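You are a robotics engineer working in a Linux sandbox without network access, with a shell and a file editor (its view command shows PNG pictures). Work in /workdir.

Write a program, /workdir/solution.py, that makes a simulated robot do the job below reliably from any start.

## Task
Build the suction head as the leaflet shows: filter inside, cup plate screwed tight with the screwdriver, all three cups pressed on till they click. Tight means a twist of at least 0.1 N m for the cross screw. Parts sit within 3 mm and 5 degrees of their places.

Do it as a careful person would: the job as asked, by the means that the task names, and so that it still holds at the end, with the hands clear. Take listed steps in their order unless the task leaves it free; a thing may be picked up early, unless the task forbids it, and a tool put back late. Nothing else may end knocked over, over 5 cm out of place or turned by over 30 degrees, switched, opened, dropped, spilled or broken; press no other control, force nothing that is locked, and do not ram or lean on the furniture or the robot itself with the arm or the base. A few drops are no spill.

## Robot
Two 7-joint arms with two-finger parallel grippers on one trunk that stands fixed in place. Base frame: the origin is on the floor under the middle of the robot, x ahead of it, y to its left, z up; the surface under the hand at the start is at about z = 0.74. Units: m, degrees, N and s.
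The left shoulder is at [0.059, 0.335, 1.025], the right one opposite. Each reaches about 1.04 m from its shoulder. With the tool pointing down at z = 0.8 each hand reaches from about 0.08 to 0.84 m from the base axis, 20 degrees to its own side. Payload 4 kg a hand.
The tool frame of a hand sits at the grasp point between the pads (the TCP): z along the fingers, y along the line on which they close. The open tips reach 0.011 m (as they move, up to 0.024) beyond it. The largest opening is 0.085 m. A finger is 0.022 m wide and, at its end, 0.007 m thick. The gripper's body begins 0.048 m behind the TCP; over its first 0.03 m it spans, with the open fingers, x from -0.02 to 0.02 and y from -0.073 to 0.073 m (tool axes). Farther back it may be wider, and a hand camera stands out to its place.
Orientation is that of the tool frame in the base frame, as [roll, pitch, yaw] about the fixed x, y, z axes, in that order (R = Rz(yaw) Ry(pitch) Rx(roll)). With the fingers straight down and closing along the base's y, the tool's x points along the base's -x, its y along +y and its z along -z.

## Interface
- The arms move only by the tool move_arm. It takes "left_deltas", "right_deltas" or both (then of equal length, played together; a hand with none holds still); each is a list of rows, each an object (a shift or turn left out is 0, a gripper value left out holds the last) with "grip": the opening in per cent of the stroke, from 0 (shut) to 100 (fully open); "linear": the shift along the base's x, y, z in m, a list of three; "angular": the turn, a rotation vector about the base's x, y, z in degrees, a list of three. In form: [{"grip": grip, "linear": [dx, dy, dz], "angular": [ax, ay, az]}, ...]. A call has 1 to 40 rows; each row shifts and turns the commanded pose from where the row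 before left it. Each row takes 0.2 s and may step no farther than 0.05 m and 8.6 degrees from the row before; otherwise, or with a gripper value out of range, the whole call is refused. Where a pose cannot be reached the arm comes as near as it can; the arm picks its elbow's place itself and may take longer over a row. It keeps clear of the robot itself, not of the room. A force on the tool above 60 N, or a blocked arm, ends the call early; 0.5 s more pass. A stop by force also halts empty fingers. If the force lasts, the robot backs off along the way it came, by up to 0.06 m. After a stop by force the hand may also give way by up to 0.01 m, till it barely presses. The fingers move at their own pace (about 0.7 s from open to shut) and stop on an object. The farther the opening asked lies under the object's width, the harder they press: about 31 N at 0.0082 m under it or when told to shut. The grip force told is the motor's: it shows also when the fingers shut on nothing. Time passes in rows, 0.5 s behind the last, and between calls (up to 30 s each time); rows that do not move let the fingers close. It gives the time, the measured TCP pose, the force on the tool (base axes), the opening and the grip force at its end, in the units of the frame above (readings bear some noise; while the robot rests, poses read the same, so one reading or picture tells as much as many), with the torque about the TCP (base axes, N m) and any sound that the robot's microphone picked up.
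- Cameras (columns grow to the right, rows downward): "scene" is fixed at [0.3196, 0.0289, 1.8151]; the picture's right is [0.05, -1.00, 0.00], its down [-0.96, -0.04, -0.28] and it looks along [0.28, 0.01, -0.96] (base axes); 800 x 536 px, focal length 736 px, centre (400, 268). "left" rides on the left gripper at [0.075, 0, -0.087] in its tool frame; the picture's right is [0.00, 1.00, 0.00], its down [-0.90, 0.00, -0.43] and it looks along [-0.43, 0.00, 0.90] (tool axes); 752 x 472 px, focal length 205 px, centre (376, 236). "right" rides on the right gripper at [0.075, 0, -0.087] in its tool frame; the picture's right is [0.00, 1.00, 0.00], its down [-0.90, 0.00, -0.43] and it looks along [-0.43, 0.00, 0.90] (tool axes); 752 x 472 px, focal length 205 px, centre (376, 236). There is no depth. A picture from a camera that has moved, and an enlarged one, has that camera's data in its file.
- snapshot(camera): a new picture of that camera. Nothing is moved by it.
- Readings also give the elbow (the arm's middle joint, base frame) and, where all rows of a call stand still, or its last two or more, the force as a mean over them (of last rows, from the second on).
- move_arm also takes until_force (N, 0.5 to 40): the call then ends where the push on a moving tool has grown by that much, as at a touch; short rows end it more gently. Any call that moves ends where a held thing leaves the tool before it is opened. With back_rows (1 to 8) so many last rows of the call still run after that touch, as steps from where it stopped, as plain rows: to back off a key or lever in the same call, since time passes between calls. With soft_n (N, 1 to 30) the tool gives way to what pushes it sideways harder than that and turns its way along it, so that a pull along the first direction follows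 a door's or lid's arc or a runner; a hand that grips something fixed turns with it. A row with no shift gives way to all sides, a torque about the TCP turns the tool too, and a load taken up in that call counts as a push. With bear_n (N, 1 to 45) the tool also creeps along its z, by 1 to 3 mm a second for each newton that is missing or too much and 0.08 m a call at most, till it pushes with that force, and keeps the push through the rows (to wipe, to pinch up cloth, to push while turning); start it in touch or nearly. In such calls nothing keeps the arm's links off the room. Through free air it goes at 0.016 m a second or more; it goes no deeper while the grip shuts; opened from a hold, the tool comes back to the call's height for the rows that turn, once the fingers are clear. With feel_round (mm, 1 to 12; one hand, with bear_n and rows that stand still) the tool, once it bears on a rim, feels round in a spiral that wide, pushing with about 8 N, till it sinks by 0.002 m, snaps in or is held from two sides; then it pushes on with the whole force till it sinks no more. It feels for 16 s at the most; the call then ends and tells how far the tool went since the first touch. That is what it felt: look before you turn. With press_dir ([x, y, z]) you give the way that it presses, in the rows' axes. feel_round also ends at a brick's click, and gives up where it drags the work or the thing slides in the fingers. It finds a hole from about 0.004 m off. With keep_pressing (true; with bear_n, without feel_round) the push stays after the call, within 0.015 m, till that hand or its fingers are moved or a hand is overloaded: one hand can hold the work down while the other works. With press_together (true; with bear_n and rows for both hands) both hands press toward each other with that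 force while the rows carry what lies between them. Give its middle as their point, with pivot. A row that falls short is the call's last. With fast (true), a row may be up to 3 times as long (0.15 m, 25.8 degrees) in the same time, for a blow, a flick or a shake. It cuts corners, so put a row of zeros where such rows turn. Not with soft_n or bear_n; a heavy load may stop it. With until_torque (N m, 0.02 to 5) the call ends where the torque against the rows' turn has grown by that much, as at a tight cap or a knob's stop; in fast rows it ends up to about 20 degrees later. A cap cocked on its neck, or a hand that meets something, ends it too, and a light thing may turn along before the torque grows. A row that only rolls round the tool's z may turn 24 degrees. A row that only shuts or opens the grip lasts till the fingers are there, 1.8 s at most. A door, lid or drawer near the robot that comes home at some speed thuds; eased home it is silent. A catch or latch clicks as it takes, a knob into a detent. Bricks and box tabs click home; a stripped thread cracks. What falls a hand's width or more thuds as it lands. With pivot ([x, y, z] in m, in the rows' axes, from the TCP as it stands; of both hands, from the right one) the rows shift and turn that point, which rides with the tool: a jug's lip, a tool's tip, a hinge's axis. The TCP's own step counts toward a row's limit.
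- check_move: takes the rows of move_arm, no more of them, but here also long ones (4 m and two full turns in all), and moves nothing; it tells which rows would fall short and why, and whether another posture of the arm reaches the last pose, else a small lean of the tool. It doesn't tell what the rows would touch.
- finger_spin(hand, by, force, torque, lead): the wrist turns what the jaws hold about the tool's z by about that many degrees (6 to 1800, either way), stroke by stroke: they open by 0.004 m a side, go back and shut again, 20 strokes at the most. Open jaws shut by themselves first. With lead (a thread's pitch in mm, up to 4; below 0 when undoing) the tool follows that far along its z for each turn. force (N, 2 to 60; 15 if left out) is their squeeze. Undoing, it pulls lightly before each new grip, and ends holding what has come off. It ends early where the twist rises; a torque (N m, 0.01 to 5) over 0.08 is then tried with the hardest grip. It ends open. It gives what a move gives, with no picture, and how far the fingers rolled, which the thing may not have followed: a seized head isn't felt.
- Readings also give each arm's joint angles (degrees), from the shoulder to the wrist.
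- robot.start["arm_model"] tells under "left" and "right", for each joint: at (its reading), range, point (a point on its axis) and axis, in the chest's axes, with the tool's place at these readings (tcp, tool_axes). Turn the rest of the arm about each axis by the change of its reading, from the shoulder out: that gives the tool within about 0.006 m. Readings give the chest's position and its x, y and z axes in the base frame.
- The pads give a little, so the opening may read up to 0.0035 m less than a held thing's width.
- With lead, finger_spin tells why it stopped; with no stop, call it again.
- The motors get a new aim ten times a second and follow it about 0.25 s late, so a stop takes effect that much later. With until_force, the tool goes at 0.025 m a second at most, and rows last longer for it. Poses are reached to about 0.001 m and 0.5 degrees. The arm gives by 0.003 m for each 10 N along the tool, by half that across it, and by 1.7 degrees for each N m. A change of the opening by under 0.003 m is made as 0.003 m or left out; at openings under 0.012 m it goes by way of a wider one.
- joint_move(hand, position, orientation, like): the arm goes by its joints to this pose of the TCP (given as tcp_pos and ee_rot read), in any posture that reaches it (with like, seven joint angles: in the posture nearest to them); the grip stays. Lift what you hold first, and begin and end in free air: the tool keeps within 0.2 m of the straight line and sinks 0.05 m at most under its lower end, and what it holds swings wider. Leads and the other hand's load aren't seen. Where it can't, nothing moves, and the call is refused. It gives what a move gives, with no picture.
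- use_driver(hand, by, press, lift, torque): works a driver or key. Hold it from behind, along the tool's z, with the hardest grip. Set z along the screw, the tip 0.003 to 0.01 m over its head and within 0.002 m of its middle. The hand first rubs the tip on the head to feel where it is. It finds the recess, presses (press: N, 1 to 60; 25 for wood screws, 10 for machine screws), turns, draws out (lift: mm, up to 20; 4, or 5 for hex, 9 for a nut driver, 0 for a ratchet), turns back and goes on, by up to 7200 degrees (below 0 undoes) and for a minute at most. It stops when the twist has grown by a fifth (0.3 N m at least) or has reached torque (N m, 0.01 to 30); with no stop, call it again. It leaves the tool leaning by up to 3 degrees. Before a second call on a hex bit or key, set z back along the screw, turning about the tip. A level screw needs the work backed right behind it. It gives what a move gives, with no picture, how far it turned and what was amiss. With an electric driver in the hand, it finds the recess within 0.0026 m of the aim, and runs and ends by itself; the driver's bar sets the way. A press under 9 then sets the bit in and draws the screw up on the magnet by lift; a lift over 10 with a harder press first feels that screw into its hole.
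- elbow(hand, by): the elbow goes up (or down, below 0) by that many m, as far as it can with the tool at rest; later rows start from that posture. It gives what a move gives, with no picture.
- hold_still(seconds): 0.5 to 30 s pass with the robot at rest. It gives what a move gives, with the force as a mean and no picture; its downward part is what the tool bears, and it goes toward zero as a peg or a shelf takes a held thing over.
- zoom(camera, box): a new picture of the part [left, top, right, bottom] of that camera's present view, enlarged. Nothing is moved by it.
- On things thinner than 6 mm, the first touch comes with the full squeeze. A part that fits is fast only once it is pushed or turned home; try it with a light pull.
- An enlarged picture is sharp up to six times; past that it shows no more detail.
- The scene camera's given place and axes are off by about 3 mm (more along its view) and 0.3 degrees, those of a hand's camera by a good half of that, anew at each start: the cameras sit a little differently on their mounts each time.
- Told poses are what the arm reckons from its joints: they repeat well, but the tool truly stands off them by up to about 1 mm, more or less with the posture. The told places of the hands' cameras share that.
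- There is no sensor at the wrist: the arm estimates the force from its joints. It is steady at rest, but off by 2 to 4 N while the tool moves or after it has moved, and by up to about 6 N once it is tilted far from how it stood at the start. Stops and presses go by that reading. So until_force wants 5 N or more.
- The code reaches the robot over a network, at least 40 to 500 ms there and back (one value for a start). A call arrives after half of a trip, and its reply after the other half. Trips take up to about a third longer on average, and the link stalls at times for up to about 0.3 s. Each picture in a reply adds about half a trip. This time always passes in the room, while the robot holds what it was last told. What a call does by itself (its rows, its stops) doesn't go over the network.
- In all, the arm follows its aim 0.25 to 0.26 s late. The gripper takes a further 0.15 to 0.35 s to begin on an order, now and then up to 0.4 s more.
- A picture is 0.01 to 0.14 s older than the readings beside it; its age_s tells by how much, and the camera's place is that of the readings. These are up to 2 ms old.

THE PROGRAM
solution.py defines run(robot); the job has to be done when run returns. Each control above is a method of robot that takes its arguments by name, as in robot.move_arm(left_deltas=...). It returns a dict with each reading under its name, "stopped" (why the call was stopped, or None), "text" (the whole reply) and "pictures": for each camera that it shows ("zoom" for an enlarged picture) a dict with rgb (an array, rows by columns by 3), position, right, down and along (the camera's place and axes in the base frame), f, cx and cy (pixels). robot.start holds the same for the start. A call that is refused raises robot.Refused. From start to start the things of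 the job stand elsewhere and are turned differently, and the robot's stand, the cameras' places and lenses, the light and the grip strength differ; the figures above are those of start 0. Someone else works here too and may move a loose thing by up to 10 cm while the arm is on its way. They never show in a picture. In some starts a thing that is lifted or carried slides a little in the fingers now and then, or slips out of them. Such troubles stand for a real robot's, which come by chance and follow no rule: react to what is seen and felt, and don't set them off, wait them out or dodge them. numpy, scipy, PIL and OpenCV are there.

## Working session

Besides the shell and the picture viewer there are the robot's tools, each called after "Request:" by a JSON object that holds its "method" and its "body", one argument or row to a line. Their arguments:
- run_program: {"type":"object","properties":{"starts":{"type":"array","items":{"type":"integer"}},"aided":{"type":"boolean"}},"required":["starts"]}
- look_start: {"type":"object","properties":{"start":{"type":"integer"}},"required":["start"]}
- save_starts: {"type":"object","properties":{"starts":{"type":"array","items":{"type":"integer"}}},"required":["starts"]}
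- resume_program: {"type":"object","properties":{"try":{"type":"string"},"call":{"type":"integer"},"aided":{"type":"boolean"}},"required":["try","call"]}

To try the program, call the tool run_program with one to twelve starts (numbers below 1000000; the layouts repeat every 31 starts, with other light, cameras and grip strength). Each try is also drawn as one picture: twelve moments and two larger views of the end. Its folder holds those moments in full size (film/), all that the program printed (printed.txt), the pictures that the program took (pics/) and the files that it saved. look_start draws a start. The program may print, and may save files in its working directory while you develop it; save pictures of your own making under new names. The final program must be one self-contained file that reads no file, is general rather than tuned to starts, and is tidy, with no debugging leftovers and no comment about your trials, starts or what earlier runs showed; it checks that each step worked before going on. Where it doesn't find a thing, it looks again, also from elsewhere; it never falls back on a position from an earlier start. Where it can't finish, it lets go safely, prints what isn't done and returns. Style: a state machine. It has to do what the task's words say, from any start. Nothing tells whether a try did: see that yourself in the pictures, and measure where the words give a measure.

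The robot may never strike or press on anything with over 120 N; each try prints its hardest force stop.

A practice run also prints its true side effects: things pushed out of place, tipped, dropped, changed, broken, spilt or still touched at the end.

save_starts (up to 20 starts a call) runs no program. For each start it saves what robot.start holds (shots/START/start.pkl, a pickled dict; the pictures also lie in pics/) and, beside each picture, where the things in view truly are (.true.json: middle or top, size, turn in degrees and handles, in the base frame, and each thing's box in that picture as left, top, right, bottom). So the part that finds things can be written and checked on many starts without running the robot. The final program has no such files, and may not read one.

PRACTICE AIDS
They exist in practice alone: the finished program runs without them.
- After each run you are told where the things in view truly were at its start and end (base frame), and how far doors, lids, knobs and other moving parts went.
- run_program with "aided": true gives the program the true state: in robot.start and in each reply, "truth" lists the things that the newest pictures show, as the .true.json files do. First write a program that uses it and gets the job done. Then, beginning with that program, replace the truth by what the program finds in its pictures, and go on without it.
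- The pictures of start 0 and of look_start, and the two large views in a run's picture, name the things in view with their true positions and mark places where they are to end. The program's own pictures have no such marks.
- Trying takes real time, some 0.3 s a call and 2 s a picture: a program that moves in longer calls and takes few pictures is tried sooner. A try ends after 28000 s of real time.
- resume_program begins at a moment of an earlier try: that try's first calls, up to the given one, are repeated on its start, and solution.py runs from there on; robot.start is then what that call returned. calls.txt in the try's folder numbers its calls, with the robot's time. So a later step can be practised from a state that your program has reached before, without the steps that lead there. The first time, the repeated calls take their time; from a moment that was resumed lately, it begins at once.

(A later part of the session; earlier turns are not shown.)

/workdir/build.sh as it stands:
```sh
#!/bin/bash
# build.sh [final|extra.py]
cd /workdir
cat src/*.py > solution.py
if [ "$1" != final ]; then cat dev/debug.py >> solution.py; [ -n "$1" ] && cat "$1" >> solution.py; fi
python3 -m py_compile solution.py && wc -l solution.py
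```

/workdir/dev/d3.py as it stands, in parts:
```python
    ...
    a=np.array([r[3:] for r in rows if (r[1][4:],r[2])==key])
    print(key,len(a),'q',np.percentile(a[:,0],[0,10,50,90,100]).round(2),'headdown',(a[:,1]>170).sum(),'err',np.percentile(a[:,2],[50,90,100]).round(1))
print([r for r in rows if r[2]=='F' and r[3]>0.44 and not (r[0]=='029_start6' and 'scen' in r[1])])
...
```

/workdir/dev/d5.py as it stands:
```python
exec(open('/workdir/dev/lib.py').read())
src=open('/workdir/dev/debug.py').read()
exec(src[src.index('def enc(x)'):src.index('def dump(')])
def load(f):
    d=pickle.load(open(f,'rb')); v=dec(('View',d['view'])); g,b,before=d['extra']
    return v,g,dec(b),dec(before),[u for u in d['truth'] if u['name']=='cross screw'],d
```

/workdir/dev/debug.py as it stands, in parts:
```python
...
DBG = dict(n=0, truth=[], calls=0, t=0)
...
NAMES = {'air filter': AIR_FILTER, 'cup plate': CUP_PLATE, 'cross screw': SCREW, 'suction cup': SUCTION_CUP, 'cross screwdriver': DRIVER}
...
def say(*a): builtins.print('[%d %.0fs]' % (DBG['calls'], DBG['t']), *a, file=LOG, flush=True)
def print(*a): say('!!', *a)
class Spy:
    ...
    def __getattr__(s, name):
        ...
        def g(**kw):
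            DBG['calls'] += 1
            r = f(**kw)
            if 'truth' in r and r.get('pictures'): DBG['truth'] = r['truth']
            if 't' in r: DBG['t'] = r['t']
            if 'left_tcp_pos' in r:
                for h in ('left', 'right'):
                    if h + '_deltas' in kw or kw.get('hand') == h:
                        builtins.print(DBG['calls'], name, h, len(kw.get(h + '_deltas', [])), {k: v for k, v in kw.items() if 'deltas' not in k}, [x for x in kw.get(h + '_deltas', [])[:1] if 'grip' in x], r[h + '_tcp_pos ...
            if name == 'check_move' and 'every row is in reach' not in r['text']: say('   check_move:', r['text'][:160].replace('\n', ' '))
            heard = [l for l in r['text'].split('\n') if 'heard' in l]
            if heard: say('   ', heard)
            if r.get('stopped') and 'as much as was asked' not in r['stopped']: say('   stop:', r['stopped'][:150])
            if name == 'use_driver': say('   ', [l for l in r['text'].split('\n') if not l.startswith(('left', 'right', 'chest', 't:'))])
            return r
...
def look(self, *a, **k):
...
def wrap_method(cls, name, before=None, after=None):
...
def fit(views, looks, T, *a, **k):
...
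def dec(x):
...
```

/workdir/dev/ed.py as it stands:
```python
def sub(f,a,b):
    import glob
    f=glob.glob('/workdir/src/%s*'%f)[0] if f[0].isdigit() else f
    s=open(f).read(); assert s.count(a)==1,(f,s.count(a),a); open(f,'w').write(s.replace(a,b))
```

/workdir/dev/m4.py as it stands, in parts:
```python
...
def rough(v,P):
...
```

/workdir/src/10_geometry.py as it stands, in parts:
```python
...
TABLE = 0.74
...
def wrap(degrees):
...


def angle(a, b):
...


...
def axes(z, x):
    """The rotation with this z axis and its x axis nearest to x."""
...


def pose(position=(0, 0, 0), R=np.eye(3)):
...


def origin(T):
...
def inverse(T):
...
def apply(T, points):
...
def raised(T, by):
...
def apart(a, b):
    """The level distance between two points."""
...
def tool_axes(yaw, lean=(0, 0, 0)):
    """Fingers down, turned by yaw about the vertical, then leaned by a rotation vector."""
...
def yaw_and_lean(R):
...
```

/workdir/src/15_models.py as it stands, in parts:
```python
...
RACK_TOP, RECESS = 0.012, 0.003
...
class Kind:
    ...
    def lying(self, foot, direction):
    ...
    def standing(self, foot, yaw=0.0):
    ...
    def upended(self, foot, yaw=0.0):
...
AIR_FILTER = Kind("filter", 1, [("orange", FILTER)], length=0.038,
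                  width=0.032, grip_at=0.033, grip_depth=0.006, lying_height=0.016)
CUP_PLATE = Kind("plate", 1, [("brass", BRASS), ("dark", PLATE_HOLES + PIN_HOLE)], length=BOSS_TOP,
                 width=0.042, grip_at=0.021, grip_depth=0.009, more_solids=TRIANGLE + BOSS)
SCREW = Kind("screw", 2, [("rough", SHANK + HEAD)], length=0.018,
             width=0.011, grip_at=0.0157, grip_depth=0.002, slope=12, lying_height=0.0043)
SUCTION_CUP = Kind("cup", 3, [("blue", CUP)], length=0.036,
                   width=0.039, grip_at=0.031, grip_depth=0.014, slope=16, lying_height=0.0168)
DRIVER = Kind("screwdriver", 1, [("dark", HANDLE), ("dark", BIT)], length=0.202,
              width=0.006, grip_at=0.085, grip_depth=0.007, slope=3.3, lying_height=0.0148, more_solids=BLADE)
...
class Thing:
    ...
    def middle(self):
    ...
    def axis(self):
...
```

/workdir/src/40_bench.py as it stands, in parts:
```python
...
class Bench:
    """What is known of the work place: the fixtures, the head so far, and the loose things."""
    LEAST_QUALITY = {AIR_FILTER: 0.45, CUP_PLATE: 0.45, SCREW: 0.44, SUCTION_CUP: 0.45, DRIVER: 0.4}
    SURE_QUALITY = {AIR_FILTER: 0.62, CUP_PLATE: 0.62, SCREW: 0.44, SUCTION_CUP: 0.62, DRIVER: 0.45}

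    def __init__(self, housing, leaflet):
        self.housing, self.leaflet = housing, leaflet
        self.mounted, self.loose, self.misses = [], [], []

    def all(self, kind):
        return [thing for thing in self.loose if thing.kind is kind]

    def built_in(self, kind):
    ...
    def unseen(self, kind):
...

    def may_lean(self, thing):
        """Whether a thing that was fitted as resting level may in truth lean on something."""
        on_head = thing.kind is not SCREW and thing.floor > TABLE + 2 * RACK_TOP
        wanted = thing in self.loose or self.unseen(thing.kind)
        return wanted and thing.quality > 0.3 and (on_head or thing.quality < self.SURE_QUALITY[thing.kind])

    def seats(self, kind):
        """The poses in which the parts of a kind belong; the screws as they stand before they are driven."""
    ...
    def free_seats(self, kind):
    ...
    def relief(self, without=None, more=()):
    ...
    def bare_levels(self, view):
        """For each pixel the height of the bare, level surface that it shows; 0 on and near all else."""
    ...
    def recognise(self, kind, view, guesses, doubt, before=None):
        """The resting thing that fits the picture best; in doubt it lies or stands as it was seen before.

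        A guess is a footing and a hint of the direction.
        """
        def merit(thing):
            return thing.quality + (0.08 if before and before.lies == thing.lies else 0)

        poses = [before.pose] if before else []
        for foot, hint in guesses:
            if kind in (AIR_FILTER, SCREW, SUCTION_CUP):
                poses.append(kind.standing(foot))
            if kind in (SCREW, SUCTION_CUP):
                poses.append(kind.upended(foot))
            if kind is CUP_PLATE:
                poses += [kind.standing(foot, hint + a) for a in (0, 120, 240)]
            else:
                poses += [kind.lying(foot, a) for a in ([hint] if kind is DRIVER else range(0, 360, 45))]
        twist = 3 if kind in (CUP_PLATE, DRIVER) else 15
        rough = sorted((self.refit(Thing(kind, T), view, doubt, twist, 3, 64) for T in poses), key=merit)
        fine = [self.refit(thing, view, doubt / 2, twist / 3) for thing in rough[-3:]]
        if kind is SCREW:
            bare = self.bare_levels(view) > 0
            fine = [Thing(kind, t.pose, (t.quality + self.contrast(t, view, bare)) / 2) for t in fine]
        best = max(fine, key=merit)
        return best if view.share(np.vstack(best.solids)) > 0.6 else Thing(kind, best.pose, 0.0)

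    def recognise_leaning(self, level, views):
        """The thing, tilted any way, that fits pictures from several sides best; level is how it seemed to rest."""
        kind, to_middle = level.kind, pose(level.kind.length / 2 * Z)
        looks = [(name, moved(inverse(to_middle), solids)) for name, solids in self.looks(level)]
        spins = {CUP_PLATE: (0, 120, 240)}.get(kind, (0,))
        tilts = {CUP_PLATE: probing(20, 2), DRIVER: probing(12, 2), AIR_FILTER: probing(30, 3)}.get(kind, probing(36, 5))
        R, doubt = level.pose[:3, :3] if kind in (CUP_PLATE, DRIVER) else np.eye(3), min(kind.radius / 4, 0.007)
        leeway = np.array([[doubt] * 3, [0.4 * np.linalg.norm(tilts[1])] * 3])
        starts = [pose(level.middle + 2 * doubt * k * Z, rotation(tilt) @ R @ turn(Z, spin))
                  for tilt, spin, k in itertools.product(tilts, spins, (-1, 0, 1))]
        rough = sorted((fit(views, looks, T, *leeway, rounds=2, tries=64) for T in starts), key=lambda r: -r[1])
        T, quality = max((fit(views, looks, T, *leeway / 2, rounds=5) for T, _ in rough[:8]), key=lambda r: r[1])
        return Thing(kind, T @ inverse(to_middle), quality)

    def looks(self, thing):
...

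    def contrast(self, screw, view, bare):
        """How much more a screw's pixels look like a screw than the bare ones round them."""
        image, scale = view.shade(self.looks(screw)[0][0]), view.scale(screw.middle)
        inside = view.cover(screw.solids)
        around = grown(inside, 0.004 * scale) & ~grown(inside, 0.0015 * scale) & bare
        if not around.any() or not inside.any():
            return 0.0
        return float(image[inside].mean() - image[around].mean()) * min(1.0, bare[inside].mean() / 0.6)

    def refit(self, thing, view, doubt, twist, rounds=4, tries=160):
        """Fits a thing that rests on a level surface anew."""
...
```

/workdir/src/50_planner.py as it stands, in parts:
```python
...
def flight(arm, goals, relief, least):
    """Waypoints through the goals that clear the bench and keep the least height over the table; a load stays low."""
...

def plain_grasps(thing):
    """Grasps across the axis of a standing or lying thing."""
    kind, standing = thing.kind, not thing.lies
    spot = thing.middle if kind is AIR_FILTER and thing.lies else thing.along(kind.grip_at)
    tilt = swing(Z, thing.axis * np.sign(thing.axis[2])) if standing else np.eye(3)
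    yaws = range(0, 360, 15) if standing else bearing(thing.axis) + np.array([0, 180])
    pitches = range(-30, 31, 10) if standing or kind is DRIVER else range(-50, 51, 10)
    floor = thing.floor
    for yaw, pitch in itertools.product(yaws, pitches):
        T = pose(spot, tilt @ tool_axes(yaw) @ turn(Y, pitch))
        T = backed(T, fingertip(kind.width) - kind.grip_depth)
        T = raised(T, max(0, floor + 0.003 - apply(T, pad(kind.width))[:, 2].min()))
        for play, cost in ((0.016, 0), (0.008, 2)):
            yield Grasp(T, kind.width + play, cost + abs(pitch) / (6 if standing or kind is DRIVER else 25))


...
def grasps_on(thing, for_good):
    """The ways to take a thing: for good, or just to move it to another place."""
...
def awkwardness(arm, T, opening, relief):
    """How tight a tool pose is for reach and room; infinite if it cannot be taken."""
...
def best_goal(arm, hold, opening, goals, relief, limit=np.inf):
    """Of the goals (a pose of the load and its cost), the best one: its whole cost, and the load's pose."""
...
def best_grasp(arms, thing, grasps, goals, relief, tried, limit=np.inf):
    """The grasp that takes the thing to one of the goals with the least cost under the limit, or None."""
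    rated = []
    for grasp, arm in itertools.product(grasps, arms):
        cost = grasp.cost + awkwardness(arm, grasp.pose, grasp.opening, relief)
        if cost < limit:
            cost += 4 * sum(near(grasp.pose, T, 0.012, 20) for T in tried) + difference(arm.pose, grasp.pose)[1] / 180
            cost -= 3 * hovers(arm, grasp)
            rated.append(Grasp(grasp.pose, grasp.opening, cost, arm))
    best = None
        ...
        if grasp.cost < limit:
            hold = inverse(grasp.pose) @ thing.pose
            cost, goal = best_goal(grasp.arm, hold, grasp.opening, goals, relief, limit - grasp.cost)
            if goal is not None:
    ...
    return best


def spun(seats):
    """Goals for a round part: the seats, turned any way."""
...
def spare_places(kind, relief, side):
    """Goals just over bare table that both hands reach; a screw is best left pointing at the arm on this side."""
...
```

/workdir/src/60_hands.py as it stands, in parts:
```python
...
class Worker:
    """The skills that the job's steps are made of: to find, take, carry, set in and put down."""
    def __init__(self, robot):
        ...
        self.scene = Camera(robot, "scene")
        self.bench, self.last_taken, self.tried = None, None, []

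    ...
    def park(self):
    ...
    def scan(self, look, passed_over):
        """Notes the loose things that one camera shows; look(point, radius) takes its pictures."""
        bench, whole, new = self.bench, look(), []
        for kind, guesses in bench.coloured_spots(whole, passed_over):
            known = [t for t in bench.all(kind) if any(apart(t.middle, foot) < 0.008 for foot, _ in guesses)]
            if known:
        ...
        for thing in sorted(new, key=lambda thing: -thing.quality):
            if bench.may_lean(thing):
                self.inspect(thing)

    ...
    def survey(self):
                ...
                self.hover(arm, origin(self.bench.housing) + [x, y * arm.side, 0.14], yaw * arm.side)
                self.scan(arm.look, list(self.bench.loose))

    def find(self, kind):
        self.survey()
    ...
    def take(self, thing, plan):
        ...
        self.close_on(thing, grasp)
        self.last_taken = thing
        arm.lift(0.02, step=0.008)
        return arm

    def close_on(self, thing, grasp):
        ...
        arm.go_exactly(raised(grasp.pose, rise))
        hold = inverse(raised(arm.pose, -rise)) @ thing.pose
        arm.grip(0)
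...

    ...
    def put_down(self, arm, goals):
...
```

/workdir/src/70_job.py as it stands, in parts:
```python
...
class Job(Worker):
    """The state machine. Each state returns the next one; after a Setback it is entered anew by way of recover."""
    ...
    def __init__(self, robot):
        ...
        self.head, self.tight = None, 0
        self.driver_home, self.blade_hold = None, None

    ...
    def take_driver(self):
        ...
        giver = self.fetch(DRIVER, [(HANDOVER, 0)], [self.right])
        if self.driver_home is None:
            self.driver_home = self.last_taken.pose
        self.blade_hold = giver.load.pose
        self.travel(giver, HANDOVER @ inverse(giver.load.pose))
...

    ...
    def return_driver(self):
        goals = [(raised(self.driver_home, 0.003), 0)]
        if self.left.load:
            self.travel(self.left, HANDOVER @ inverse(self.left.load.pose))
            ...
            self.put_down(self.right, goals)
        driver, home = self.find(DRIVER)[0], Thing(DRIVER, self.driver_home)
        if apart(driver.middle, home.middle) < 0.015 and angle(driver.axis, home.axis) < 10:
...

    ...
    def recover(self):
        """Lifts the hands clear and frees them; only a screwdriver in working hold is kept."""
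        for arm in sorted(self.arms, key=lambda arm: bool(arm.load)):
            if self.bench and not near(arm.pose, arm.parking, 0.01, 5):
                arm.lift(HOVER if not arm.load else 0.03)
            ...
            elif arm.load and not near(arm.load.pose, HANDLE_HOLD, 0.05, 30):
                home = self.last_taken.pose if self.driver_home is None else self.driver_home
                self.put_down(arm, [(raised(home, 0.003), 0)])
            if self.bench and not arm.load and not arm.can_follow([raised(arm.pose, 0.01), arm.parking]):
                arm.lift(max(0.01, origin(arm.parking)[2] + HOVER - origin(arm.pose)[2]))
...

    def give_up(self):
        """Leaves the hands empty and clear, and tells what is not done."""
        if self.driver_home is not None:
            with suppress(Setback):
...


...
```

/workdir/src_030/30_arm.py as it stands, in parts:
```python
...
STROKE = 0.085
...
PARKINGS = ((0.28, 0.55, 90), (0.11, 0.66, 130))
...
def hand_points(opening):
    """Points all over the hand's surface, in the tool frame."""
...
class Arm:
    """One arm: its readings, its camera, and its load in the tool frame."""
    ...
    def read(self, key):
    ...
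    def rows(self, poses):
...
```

```bash
cd /workdir && cat > /tmp/e2.py <<'P'
exec(open('/workdir/dev/ed.py').read())
sub('40', '''    SURE_QUALITY = {AIR_FILTER: 0.62, CUP_PLATE: 0.62, SCREW: 0.44, SUCTION_CUP: 0.62, DRIVER: 0.45}
''', '')
sub('40', '''
    def may_lean(self, thing):
        """Whether a thing that was fitted as resting level may in truth lean on something."""
        on_head = thing.kind is not SCREW and thing.floor > TABLE + 2 * RACK_TOP
        wanted = thing in self.loose or self.unseen(thing.kind)
        return wanted and thing.quality > 0.3 and (on_head or thing.quality < self.SURE_QUALITY[thing.kind])
''', '')
sub('40', '(0.08 if before and before.lies == thing.lies else 0)', '(0.08 if before and abs(before.axis[2] - thing.axis[2]) < 0.5 else 0)')
sub('40', '''        fine = [self.refit(thing, view, doubt / 2, twist / 3) for thing in rough[-3:]]
        if kind is SCREW:
            bare = self.bare_levels(view) > 0
            fine = [Thing(kind, t.pose, (t.quality + self.contrast(t, view, bare)) / 2) for t in fine]
        best = max(fine, key=merit)
''', '''        best = max(self.rated([self.refit(thing, view, doubt / 2, twist / 3) for thing in rough[-3:]], [view]), key=merit)
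''')
sub('40', '''        T, quality = max((fit(views, looks, T, *leeway / 2, rounds=5) for T, _ in rough[:8]), key=lambda r: r[1])
        return Thing(kind, T @ inverse(to_middle), quality)
''', '''        fine = [fit(views, looks, T, *leeway / 2, rounds=5) for T, _ in rough[:8]]
        return max(self.rated([Thing(kind, T @ inverse(to_middle), quality) for T, quality in fine], views),
                   key=lambda thing: thing.quality)
''')
sub('40', '''    def contrast(self, screw, view, bare):''', '''    def rated(self, things, views):
        """The fitted things; as outlines alone do not tell a screw, half of its quality is its contrast."""
        if things[0].kind is not SCREW:
            return things
        grounds = [(view, self.bare_levels(view) > 0) for view in views]
        return [Thing(SCREW, t.pose, (t.quality + np.mean([self.contrast(t, *g) for g in grounds])) / 2) for t in things]

    def contrast(self, screw, view, bare):''')
sub('60', '''            if bench.may_lean(thing):
''', '''            if self.upset and thing.quality > 0.3 and (thing in bench.loose or bench.unseen(thing.kind)):
''')
sub('60', '''        """Notes the loose things that one camera shows; look(point, radius) takes its pictures."""''',
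 '''        """Notes the loose things that one camera shows; look(point, radius) takes its pictures.

        After a setback a thing may have fallen any way, so what is newly seen is inspected.
        """''')
sub('60', 'self.bench, self.last_taken, self.tried = None, None, []', 'self.bench, self.upset, self.tried, self.homes = None, False, [], {}')
sub('60', '''                self.scan(arm.look, list(self.bench.loose))
''', '''                self.scan(arm.look, list(self.bench.loose))
        self.upset = False
''')
sub('60', '        self.last_taken = thing\n', '        self.homes.setdefault(thing.kind, thing.pose)\n')
sub('70', 'self.driver_home, self.blade_hold = None, None', 'self.blade_hold = None')
sub('70', '''        if self.driver_home is None:
            self.driver_home = self.last_taken.pose
''', '')
sub('70', 'raised(self.driver_home, 0.003), 0)]\n        if self.left', 'raised(self.homes[DRIVER], 0.003), 0)]\n        if self.left')
sub('70', 'Thing(DRIVER, self.driver_home)', 'Thing(DRIVER, self.homes[DRIVER])')
sub('70', '''                home = self.last_taken.pose if self.driver_home is None else self.driver_home
                self.put_down(arm, [(raised(home, 0.003), 0)])
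''', '''                self.put_down(arm, [(raised(self.homes[DRIVER], 0.003), 0)])
''')
sub('70', 'if self.driver_home is not None:', 'if DRIVER in self.homes:')
sub('70', '''is kept."""
''', '''is kept."""
        self.upset = True
''')
P
python3 /tmp/e2.py
cat > dev/inject.py <<'P'

# ---- test harness: lets go of loads during carries
import random
DROP = dict(p=0.75, most={'filter': 2, 'plate': 2, 'screw': 4, 'cup': 4, 'screwdriver': 2}, n=Counter(), skip_drive=True, late=0.7)
RND = random.Random()
Job.PATIENCE = 12
_play = Arm.play
def play(self, rows, **options):
    way = sum(np.linalg.norm(r.get('linear', [0])) for r in rows)
    if self.load and not options and way > 0.05 and len(rows) > 8 and DBG.get('job') and DBG['job'].bench:
        name = self.load.kind.name
        track = origin(self.pose) + np.cumsum([r.get('linear', [0, 0, 0]) for r in rows], axis=0)
        over = [i for i, p in enumerate(track) if apart(p, origin(DBG['job'].bench.housing)) < 0.1]
        late = RND.random() < DROP['late']
        ks = over if late else list(range(len(rows)))
        if ks and DROP['n'][name] < DROP['most'][name] and RND.random() < DROP['p'] * (0.6 if len(rows) == 40 else 1):
            DROP['n'][name] += 1
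            k = max(0, RND.choice(ks) - 3); rows = [dict(r) for r in rows[:k + 5]]
            rows[k]['grip'] = min(100, (max(self.opening, self.load.kind.width) + 0.02) / STROKE * 100)
            load, self.load = self.load, None
            _play(self, rows); say('!! INJECT', name, (origin(self.pose) - origin(DBG['job'].bench.housing)).round(3)); self.load = load
            return _play(self, [{'grip': 0}])
    return _play(self, rows, **options)
Arm.play = play
wrap_method(Job, 'run', lambda s: DBG.update(job=s))
if DROP['skip_drive']:
    def drive(self, arm, head): pass
    Worker.drive = drive
P
cat >> dev/debug.py <<'P'
def after_slip(job, r):
    if DBG.get('lost') and not any(a.load for a in job.arms) and job.bench:
        job.park(); job.scene.look()
        say('!! LANDED', [((np.array(u['centre']) - origin(job.bench.housing)).round(3).tolist(), u['tilt']) for u in DBG['truth'] if NAMES.get(u['name']) is DBG['lost']])
    DBG['lost'] = None
_call = Arm.call
def call(self, tool, **k):
    kind = self.load and self.load.kind
    try: return _call(self, tool, **k)
    except Setback as e:
        if 'slipped' in str(e): DBG['lost'] = kind
        raise
Arm.call = call
wrap_method(Job, 'recover', None, after_slip)
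P
cat > /tmp/a.py <<'P'
exec(open('/workdir/dev/d5.py').read())
def mkarm(name,T=None,opening=0.085):
    a=Arm.__new__(Arm); a.name=name; a.side=1 if name=='left' else -1; a.shoulder=np.array([0.059,0.335*a.side,1.025]); a.load=None
    a.parkings=[pose([x, y * a.side, 0.95], tool_axes(yaw * a.side)) for x, y, yaw in PARKINGS]; a.parking=a.parkings[0]
    put(a,a.parking if T is None else T,opening); return a
def put(a,T,opening): a.readings={a.name+'_tcp_pos':origin(T),a.name+'_ee_rot':Rotation.from_matrix(T[:3,:3]).as_euler('xyz',degrees=True),a.name+'_opening':opening}
def state(run,i=-1,name='*'):
    f=sorted(glob.glob('/workdir/runs/%s/states/*_%s.pkl'%(run,name)),key=lambda f:int(f.split('/')[-1].split('_')[0]))[i]
    return dec(pickle.load(open(f,'rb'))['job'])['bench']
P
cp /tmp/a.py dev/d6.py; cat > /tmp/b.py <<'P'
exec(open('/workdir/dev/d6.py').read())
arms=[mkarm('left'),mkarm('right')]
b=state('030_start13',-3)
b.loose=[t for t in b.loose if t.kind is not SCREW]
def show(g): 
    if not g: return None
    yaw,lean=yaw_and_lean(g.pose[:3,:3]); return g.arm.name,round(g.cost,1),round(yaw),round(np.linalg.norm(lean))
for name,t in [('headdown',Thing(SCREW,SCREW.upended(np.array([0.712,0.054,TABLE])))),('headdown',Thing(SCREW,SCREW.upended(np.array([0.5,0.0,TABLE])))),('tip',Thing(SCREW,SCREW.standing(np.array([0.712,0.054,TABLE])))),
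    ('boss',Thing(SCREW,SCREW.standing(origin(b.housing)+[0,0.015,0.03]))),('cupinv',Thing(SUCTION_CUP,SUCTION_CUP.upended(np.array([0.5,0.0,TABLE]))))]+[('filter',Thing(AIR_FILTER,AIR_FILTER.lying(np.array([0.675,0.3,TABLE]),a))) for a in (0,50,100,200)]:
    rel=b.relief(); places=spare_places(t.kind,rel,1); t0=time.time()
    g=best_grasp(arms,t,grasps_on(t,False),places,rel,[])
    goal=g and best_goal(g.arm,inverse(g.pose)@t.pose,g.opening,places,rel)
    g2=t.kind is SCREW and best_grasp(arms,t,grasps_on(t,True),spun([raised(s,.002) for s in b.free_seats(SCREW)]),rel,[])
    print(name,show(g),goal and (goal[0],round(angle(goal[1][:3,2],Z))),show(g2),round(time.time()-t0,1))
a=arms[0]; put(a,pose([0.45,0.4,0.8],tool_axes(100)),0.032); a.load=Thing(AIR_FILTER,inverse(a.pose)@AIR_FILTER.standing(np.array([0.45,0.4,0.76])))
t0=time.time()
for T in flight(a,[pose(origin(b.housing)+0.09*Z,tool_axes(150))],b.relief(),0.03): print(origin(T),yaw_and_lean(T[:3,:3])[0])
print(time.time()-t0)
a=mkarm('left')
for T in flight(a,[pose([0.7,0.0,0.82],tool_axes(150))],b.relief(),0.03): print(origin(T),yaw_and_lean(T[:3,:3])[0])
P
python3 /tmp/b.py
```

```text
headdown ('right', 23.2, -90, 40) (22, 180) None 0.5
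headdown None None None 0.1
tip ('left', np.float64(17.4), 135, 0) (14.61616608826023, 0) ('left', np.float64(9.8), 135, 0) 0.9
boss ('left', 14.6, 90, 0) (14.61616608826023, 0) ('left', 4.7, 90, 10) 3.5
cupinv None None None 1.6
filter ('left', 12.5, 180, 0) (12.0, 90) None 0.2
filter ('left', 12.2, 50, 0) (12.0, 90) None 0.5
filter ('left', 1.8, 100, 40) (0, 0) None 0.2
filter ('right', np.float64(3.5), -160, 40) (0, 0) None 0.2
[0.45 0.4  0.81] 100.0
[0.5769 0.235  0.81  ] 131.75675675675674
[0.5814 0.2291 0.8152] 132.88288288288288
[0.6039 0.1999 0.879 ] 138.51351351351352
[0.6129 0.1881 0.879 ] 140.76576576576576
[0.6219 0.1764 0.901 ] 143.018018018018
[0.648  0.1425 0.901 ] 149.54954954954957
[0.6498 0.1402 0.905 ] 150.0
0.05272626876831055
[0.28 0.55 0.95] 90.00000000000001
[0.5346 0.2166 0.8712] 126.37583892617451
[0.6427 0.0751 0.8709] 141.81208053691276
[0.6521 0.0628 0.8639] 143.1543624161074
[0.6709 0.0381 0.8639] 145.83892617449663
[0.6756 0.032  0.8514] 146.51006711409397
[0.685  0.0197 0.8459] 147.8523489932886
[0.6937 0.0077 0.8217] 149.19463087248323
[0.6921 0.0041 0.82  ] 150.0
```

```bash
cd /workdir && cat > /tmp/b.py <<'P'
exec(open('/workdir/dev/d6.py').read())
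arms=[mkarm('left'),mkarm('right')]
b=state('030_start13',-3)
b.loose=[t for t in b.loose if t.kind is not SCREW]
print([(t.kind.name,t.middle.round(2)) for t in b.loose])
rel=b.relief()
for t in (Thing(SCREW,SCREW.upended(np.array([0.45,0.2,TABLE]))),Thing(SUCTION_CUP,SUCTION_CUP.upended(np.array([0.45,0.2,TABLE])))):
  places=spare_places(t.kind,rel,1)
  for g in grasps_on(t,False):
    yaw,lean=yaw_and_lean(g.pose[:3,:3])
    if abs(wrap(yaw-90))>1: continue
    hold=inverse(g.pose)@t.pose
    out={}
    for goal,c in places:
        k=round(angle(goal[:3,2],Z)); T=goal@inverse(hold)
        aw=awkwardness(arms[0],T,g.opening,rel)
        low=apply(T,hand_points(round(g.opening,3)))[:,2].min()
        out.setdefault(k,[]).append((aw,round(low,4),round(angle(T[:3,2],-Z))))
    print(t.kind.name,lean.round(),awkwardness(arms[0],g.pose,g.opening,rel),{k:min(v) for k,v in out.items()})
P
python3 /tmp/b.py | sed 's/np.float64//g' | cut -c1-200
```

```text
[('cup', array([0.4 , 0.04, 0.76])), ('cup', array([ 0.66, -0.08,  0.77])), ('cup', array([0.38, 0.11, 0.76])), ('screwdriver', array([ 0.52, -0.1 ,  0.75]))]
screw [40. -0.  0.] 1 {78: (inf, (0.6304), 99), 114: (inf, (0.7069), 72), 0: (inf, (0.4248), 140), 180: (0, (0.7485), 40)}
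screw [30. -0.  0.] 0 {78: (inf, (0.6239), 100), 114: (inf, (0.7102), 69), 0: (inf, (0.3939), 150), 180: (0, (0.7495), 30)}
screw [20. -0.  0.] 0 {78: (inf, (0.6198), 101), 114: (inf, (0.713), 67), 0: (inf, (0.3738), 160), 180: (0, (0.7502), 20)}
screw [10. -0.  0.] 0.8250395924998621 {78: (inf, (0.618), 102), 114: (inf, (0.7153), 66), 0: (inf, (0.3651), 170), 180: (0, (0.7511), 10)}
screw [0. 0. 0.] 1.561285536174325 {78: (inf, (0.6186), 102), 114: (inf, (0.717), 66), 0: (inf, (0.368), 180), 180: (0.680212607915579, (0.7521), 0)}
screw [-10.   0.   0.] 1.845453052066406 {78: (inf, (0.618), 102), 114: (inf, (0.7153), 66), 0: (inf, (0.3651), 170), 180: (0, (0.7511), 10)}
screw [-20.   0.   0.] 1.540157525307763 {78: (inf, (0.6198), 101), 114: (inf, (0.713), 67), 0: (inf, (0.3738), 160), 180: (0.31428605988968317, (0.7502), 20)}
screw [-30.   0.   0.] 1.735077028012548 {78: (inf, (0.6239), 100), 114: (inf, (0.7102), 69), 0: (inf, (0.3939), 150), 180: (0.6933775011698913, (0.7495), 30)}
screw [-40.   0.   0.] 1.7119068806179694 {78: (inf, (0.6304), 99), 114: (inf, (0.7069), 72), 0: (inf, (0.4248), 140), 180: (1.1910461664681036, (0.7485), 40)}
cup [30. -0.  0.] 0 {0: (inf, (0.4163), 150), 74: (inf, (0.6167), 104)}
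cup [30. -0.  0.] 0 {0: (inf, (0.4163), 150), 74: (inf, (0.6167), 104)}
cup [20. -0.  0.] 0 {0: (inf, (0.3974), 160), 74: (inf, (0.6115), 105)}
cup [20. -0.  0.] 0 {0: (inf, (0.3974), 160), 74: (inf, (0.6115), 105)}
cup [10. -0.  0.] 0.9339744661740916 {0: (inf, (0.3899), 170), 74: (inf, (0.6094), 106)}
cup [10. -0.  0.] 0.9339744661740916 {0: (inf, (0.3899), 170), 74: (inf, (0.6094), 106)}
cup [0. 0. 0.] 1.682300835116066 {0: (inf, (0.3939), 180), 74: (inf, (0.6105), 106)}
cup [0. 0. 0.] 1.682300835116066 {0: (inf, (0.3939), 180), 74: (inf, (0.6105), 106)}
cup [-10.   0.   0.] 1.9445018479953362 {0: (inf, (0.3899), 170), 74: (inf, (0.6094), 106)}
cup [-10.   0.   0.] 1.9445018479953362 {0: (inf, (0.3899), 170), 74: (inf, (0.6094), 106)}
cup [-20.   0.   0.] 1.6169585964527264 {0: (inf, (0.3974), 160), 74: (inf, (0.6115), 105)}
cup [-20.   0.   0.] 1.6169585964527264 {0: (inf, (0.3974), 160), 74: (inf, (0.6115), 105)}
cup [-30.   0.   0.] 1.8483331166314998 {0: (inf, (0.4163), 150), 74: (inf, (0.6167), 104)}
cup [-30.   0.   0.] 1.8483331166314998 {0: (inf, (0.4163), 150), 74: (inf, (0.6167), 104)}
```

```bash
cd /workdir && cat > /tmp/e3.py <<'P'
exec(open('/workdir/dev/ed.py').read())
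sub('50', '''def plain_grasps(thing):''', '''def hold_of(T, thing):
    """How a thing sits in a hand at pose T. The x axis of a turned part is taken to point toward the wrist."""
    hold = inverse(T) @ thing.pose
    return hold if thing.kind is CUP_PLATE else pose(origin(hold), axes(hold[:3, 2], 0.01 * X - Z))


def plain_grasps(thing):''')
sub('50', '''            hold = inverse(grasp.pose) @ thing.pose
''', '''            hold = hold_of(grasp.pose, thing)
''')
sub('60', 'hold = inverse(raised(arm.pose, -rise)) @ thing.pose', 'hold = hold_of(raised(arm.pose, -rise), thing)')
sub('50', '''    pitches = range(-30, 31, 10) if standing or kind is DRIVER else range(-50, 51, 10)
''', '''    steep = thing.upright or kind is DRIVER
    pitches = range(-30, 31, 10) if steep else range(-50, 51, 10)
''')
sub('50', '(6 if standing or kind is DRIVER else 25)', '(6 if steep else 25)')
P
python3 /tmp/e3.py; sed -i 's/hold=inverse(g.pose)@t.pose/hold=hold_of(g.pose,t)/' /tmp/b.py; python3 /tmp/b.py | sed 's/np.float64//g' | cut -c1-200 | awk 'NR<5 || (NR>9 && NR<16)'; ./build.sh dev/inject.py
```

```text
[('cup', array([0.4 , 0.04, 0.76])), ('cup', array([ 0.66, -0.08,  0.77])), ('cup', array([0.38, 0.11, 0.76])), ('screwdriver', array([ 0.52, -0.1 ,  0.75]))]
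screw [40. -0.  0.] 1 {78: (inf, (0.7367), 62), 114: (0.6479531948255878, (0.7477), 26), 0: (inf, (0.4248), 140), 180: (0, (0.7485), 40)}
screw [30. -0.  0.] 0 {78: (inf, (0.7278), 72), 114: (1.067200416827715, (0.7471), 36), 0: (inf, (0.3939), 150), 180: (0, (0.7495), 30)}
screw [20. -0.  0.] 0 {78: (inf, (0.6987), 82), 114: (1.413023595179923, (0.7458), 46), 0: (inf, (0.3738), 160), 180: (0, (0.7502), 20)}
screw [-40.   0.   0.] 1.7119068806179694 {78: (inf, (0.7042), 62), 114: (0, (0.7477), 26), 0: (inf, (0.4248), 140), 180: (1.1910461664681, (0.7485), 40)}
cup [50. -0.  0.] inf {0: (inf, (0.4857), 130), 74: (inf, (0.7463), 56)}
cup [50. -0.  0.] inf {0: (inf, (0.4857), 130), 74: (inf, (0.7455), 56)}
cup [40. -0.  0.] 1 {0: (inf, (0.4461), 140), 74: ((5.374892392509302), (0.7466), 66)}
cup [40. -0.  0.] 1 {0: (inf, (0.4461), 140), 74: ((5.374892392509302), (0.746), 66)}
cup [30. -0.  0.] 0 {0: (inf, (0.4163), 150), 74: (inf, (0.7263), 76)}
2022 solution.py
```

Request:
{"method": "run_program", "body": {
  "starts": [9,11,12,14,15,16,17,18],
  "aided": true
}}

```text
start 9: the program ran to its end; ended at 1609 s after 940 calls; force stops 0; side effects: none; picture: runs/031_start9/film.png
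truly, at the start (base frame, m): air filter middle [0.478, 0.146, 0.759], turned -89.0 degrees; cup plate middle [0.641, 0.266, 0.755], turned 142.0 degrees; cross screw middle [0.483, 0.03, 0.744], turned -11.0 degrees; cross screw middle [0.649, -0.061, 0.744], turned -74.0 degrees; suction cup middle [0.639, -0.114, 0.77], turned 58.0 degrees; suction cup middle [0.704, -0.033, 0.758], turned -18.0 degrees; suction cup middle [0.721, -0.155, 0.758], turned -84.0 degrees; cross screwdriver middle [0.387, -0.095, 0.755], turned -123.0 degrees
truly, at the end (base frame, m): air filter middle [0.601, 0.04, 0.81], turned -147.0 degrees; cup plate middle [0.585, 0.04, 0.83], turned -89.0 degrees; cross screw middle [0.6, 0.075, 0.824], turned 86.0 degrees; cross screw middle [0.477, 0.064, 0.749], turned 32.0 degrees; suction cup middle [0.639, -0.114, 0.77], turned 58.0 degrees; suction cup middle [0.704, -0.033, 0.758], turned -18.0 degrees; suction cup middle [0.721, -0.155, 0.758], turned -84.0 degrees

start 11: the program ran to its end; ended at 724 s after 511 calls; force stops 0; side effects: none; picture: runs/031_start11/film.png
truly, at the start (base frame, m): air filter middle [0.511, 0.042, 0.759], turned -17.0 degrees; cup plate middle [0.585, 0.333, 0.755], turned -112.0 degrees; cross screw middle [0.684, -0.294, 0.744], turned 154.0 degrees; cross screw middle [0.763, 0.098, 0.744], turned -57.0 degrees; suction cup middle [0.74, 0.182, 0.758], turned 56.0 degrees; suction cup middle [0.567, 0.185, 0.756], turned -2.0 degrees; suction cup middle [0.58, -0.065, 0.758], turned -89.0 degrees; cross screwdriver middle [0.466, -0.14, 0.755], turned -112.0 degrees
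truly, at the end (base frame, m): air filter middle [0.6, 0.09, 0.81], turned 109.0 degrees; cup plate middle [0.581, 0.265, 0.771], turned -149.0 degrees; cross screw middle [0.684, -0.294, 0.744], turned 154.0 degrees; cross screw middle [0.763, 0.098, 0.744], turned -57.0 degrees; suction cup middle [0.74, 0.182, 0.758], turned 56.0 degrees; suction cup middle [0.551, 0.206, 0.766], turned 36.0 degrees; suction cup middle [0.58, -0.065, 0.758], turned -89.0 degrees

start 12: the program ran to its end; ended at 4319 s after 2247 calls; force stops 0; side effects: none; picture: runs/031_start12/film.png
truly, at the start (base frame, m): air filter middle [0.657, 0.205, 0.759], turned -154.0 degrees; cup plate middle [0.675, 0.402, 0.755], turned -58.0 degrees; cross screw middle [0.629, -0.285, 0.744], turned -104.0 degrees; cross screw middle [0.654, -0.019, 0.744], turned -27.0 degrees; suction cup middle [0.749, -0.006, 0.758], turned -155.0 degrees; suction cup middle [0.701, 0.072, 0.758], turned 134.0 degrees; suction cup middle [0.567, -0.171, 0.758], turned 101.0 degrees; cross screwdriver middle [0.402, -0.06, 0.755], turned -57.0 degrees; leaflet middle [0.896, 0.07, 0.873], turned -89.0 degrees
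truly, at the end (base frame, m): cup plate middle [0.585, 0.091, 0.83], turned -90.0 degrees; cross screw middle [0.614, 0.01, 0.744], turned -131.0 degrees; suction cup middle [0.749, -0.006, 0.758], turned -155.0 degrees; suction cup middle [0.701, 0.072, 0.758], turned 134.0 degrees; suction cup middle [0.567, -0.171, 0.758], turned 101.0 degrees

start 14: the program ran to its end; ended at 1385 s after 765 calls; force stops 0; side effects: none; picture: runs/031_start14/film.png
truly, at the start (base frame, m): air filter middle [0.71, 0.251, 0.759], turned 130.0 degrees; cup plate middle [0.519, 0.444, 0.755], turned 173.0 degrees; cross screw middle [0.557, 0.03, 0.744], turned -74.0 degrees; cross screw middle [0.511, 0.251, 0.744], turned -146.0 degrees; suction cup middle [0.691, 0.053, 0.758], turned 111.0 degrees; suction cup middle [0.591, -0.17, 0.758], turned 48.0 degrees; suction cup middle [0.47, 0.075, 0.758], turned -115.0 degrees; cross screwdriver middle [0.436, -0.105, 0.755], turned -82.0 degrees
truly, at the end (base frame, m):

start 15: the program ran to its end; ended at 4289 s after 1891 calls; force stops 0; side effects: none; picture: runs/031_start15/film.png
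truly, at the start (base frame, m): air filter middle [0.564, 0.124, 0.759], turned -11.0 degrees; cup plate middle [0.558, 0.292, 0.755], turned 120.0 degrees; cross screw middle [0.706, 0.167, 0.744], turned -72.0 degrees; cross screw middle [0.657, 0.147, 0.744], turned -81.0 degrees; suction cup middle [0.529, -0.051, 0.758], turned 58.0 degrees; suction cup middle [0.767, -0.268, 0.756], turned -88.0 degrees; suction cup middle [0.609, -0.153, 0.756], turned -98.0 degrees; cross screwdriver middle [0.531, -0.22, 0.755], turned -74.0 degrees
truly, at the end (base frame, m): air filter middle [0.65, 0.04, 0.81], turned 131.0 degrees; cup plate middle [0.635, 0.041, 0.83], turned -91.0 degrees; cross screw middle [0.65, 0.075, 0.824], turned -107.0 degrees; cross screw middle [0.65, 0.005, 0.824], turned 88.0 degrees; suction cup middle [0.529, -0.05, 0.758], turned 65.0 degrees; suction cup middle [0.767, -0.268, 0.756], turned -88.0 degrees; suction cup middle [0.609, -0.153, 0.756], turned -98.0 degrees

start 16: the program ran to its end; ended at 2029 s after 1182 calls; force stops 0; side effects: none; picture: runs/031_start16/film.png
truly, at the start (base frame, m): air filter middle [0.601, 0.235, 0.759], turned 120.0 degrees; cup plate middle [0.529, 0.364, 0.755], turned -164.0 degrees; cross screw middle [0.714, -0.273, 0.744], turned -9.0 degrees; cross screw middle [0.431, 0.12, 0.744], turned 174.0 degrees; suction cup middle [0.534, 0.219, 0.758], turned 59.0 degrees; suction cup middle [0.744, -0.136, 0.758], turned 115.0 degrees; suction cup middle [0.614, -0.001, 0.758], turned -170.0 degrees; leaflet middle [0.861, 0.217, 0.873], turned -93.0 degrees
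truly, at the end (base frame, m): cup plate middle [0.585, 0.09, 0.83], turned -90.0 degrees; cross screw middle [0.603, 0.021, 0.748], turned 7.0 degrees; cross screw middle [0.6, 0.055, 0.824], turned -122.0 degrees; suction cup middle [0.534, 0.219, 0.758], turned 59.0 degrees; suction cup middle [0.744, -0.136, 0.758], turned 115.0 degrees; suction cup middle [0.432, 0.001, 0.758], turned -161.0 degrees

start 17: the program ran to its end; ended at 998 s after 664 calls; force stops 0; side effects: none; picture: runs/031_start17/film.png
truly, at the start (base frame, m): air filter middle [0.694, 0.109, 0.759], turned -130.0 degrees; cup plate middle [0.721, 0.413, 0.755], turned 39.0 degrees; cross screw middle [0.656, 0.207, 0.744], turned 128.0 degrees; cross screw middle [0.662, -0.266, 0.744], turned -127.0 degrees; suction cup middle [0.728, 0.002, 0.758], turned -112.0 degrees; suction cup middle [0.567, 0.003, 0.758], turned 127.0 degrees; suction cup middle [0.682, -0.122, 0.77], turned -105.0 degrees; cross screwdriver middle [0.474, -0.157, 0.755], turned -120.0 degrees
truly, at the end (base frame, m): air filter middle [0.6, 0.09, 0.81], turned 31.0 degrees; cup plate middle [0.678, 0.143, 0.794], turned -60.0 degrees; cross screw middle [0.751, 0.296, 0.744], turned 90.0 degrees; cross screw middle [0.662, -0.266, 0.744], turned -127.0 degrees; suction cup middle [0.728, 0.002, 0.758], turned -112.0 degrees; suction cup middle [0.566, 0.004, 0.758], turned 113.0 degrees; suction cup middle [0.682, -0.122, 0.77], turned -105.0 degrees

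start 18: the program ran to its end; ended at 913 s after 552 calls; force stops 0; side effects: none; picture: runs/031_start18/film.png
truly, at the start (base frame, m): air filter middle [0.703, -0.003, 0.759], turned -68.0 degrees; cup plate middle [0.56, 0.329, 0.755], turned 105.0 degrees; cross screw middle [0.463, -0.205, 0.744], turned -132.0 degrees; cross screw middle [0.798, -0.186, 0.744], turned -44.0 degrees; suction cup middle [0.73, 0.163, 0.758], turned 129.0 degrees; suction cup middle [0.724, -0.094, 0.758], turned 65.0 degrees; suction cup middle [0.597, -0.11, 0.77], turned 50.0 degrees; cross screwdriver middle [0.396, -0.035, 0.755], turned -73.0 degrees
truly, at the end (base frame, m): air filter middle [0.6, 0.09, 0.81], turned -162.0 degrees; cup plate middle [0.555, 0.196, 0.779], turned -114.0 degrees; cross screw middle [0.463, -0.205, 0.744], turned -132.0 degrees; cross screw middle [0.798, -0.186, 0.744], turned -44.0 degrees; suction cup middle [0.73, 0.163, 0.758], turned 129.0 degrees; suction cup middle [0.724, -0.094, 0.758], turned 65.0 degrees; suction cup middle [0.597, -0.11, 0.77], turned 50.0 degrees
```

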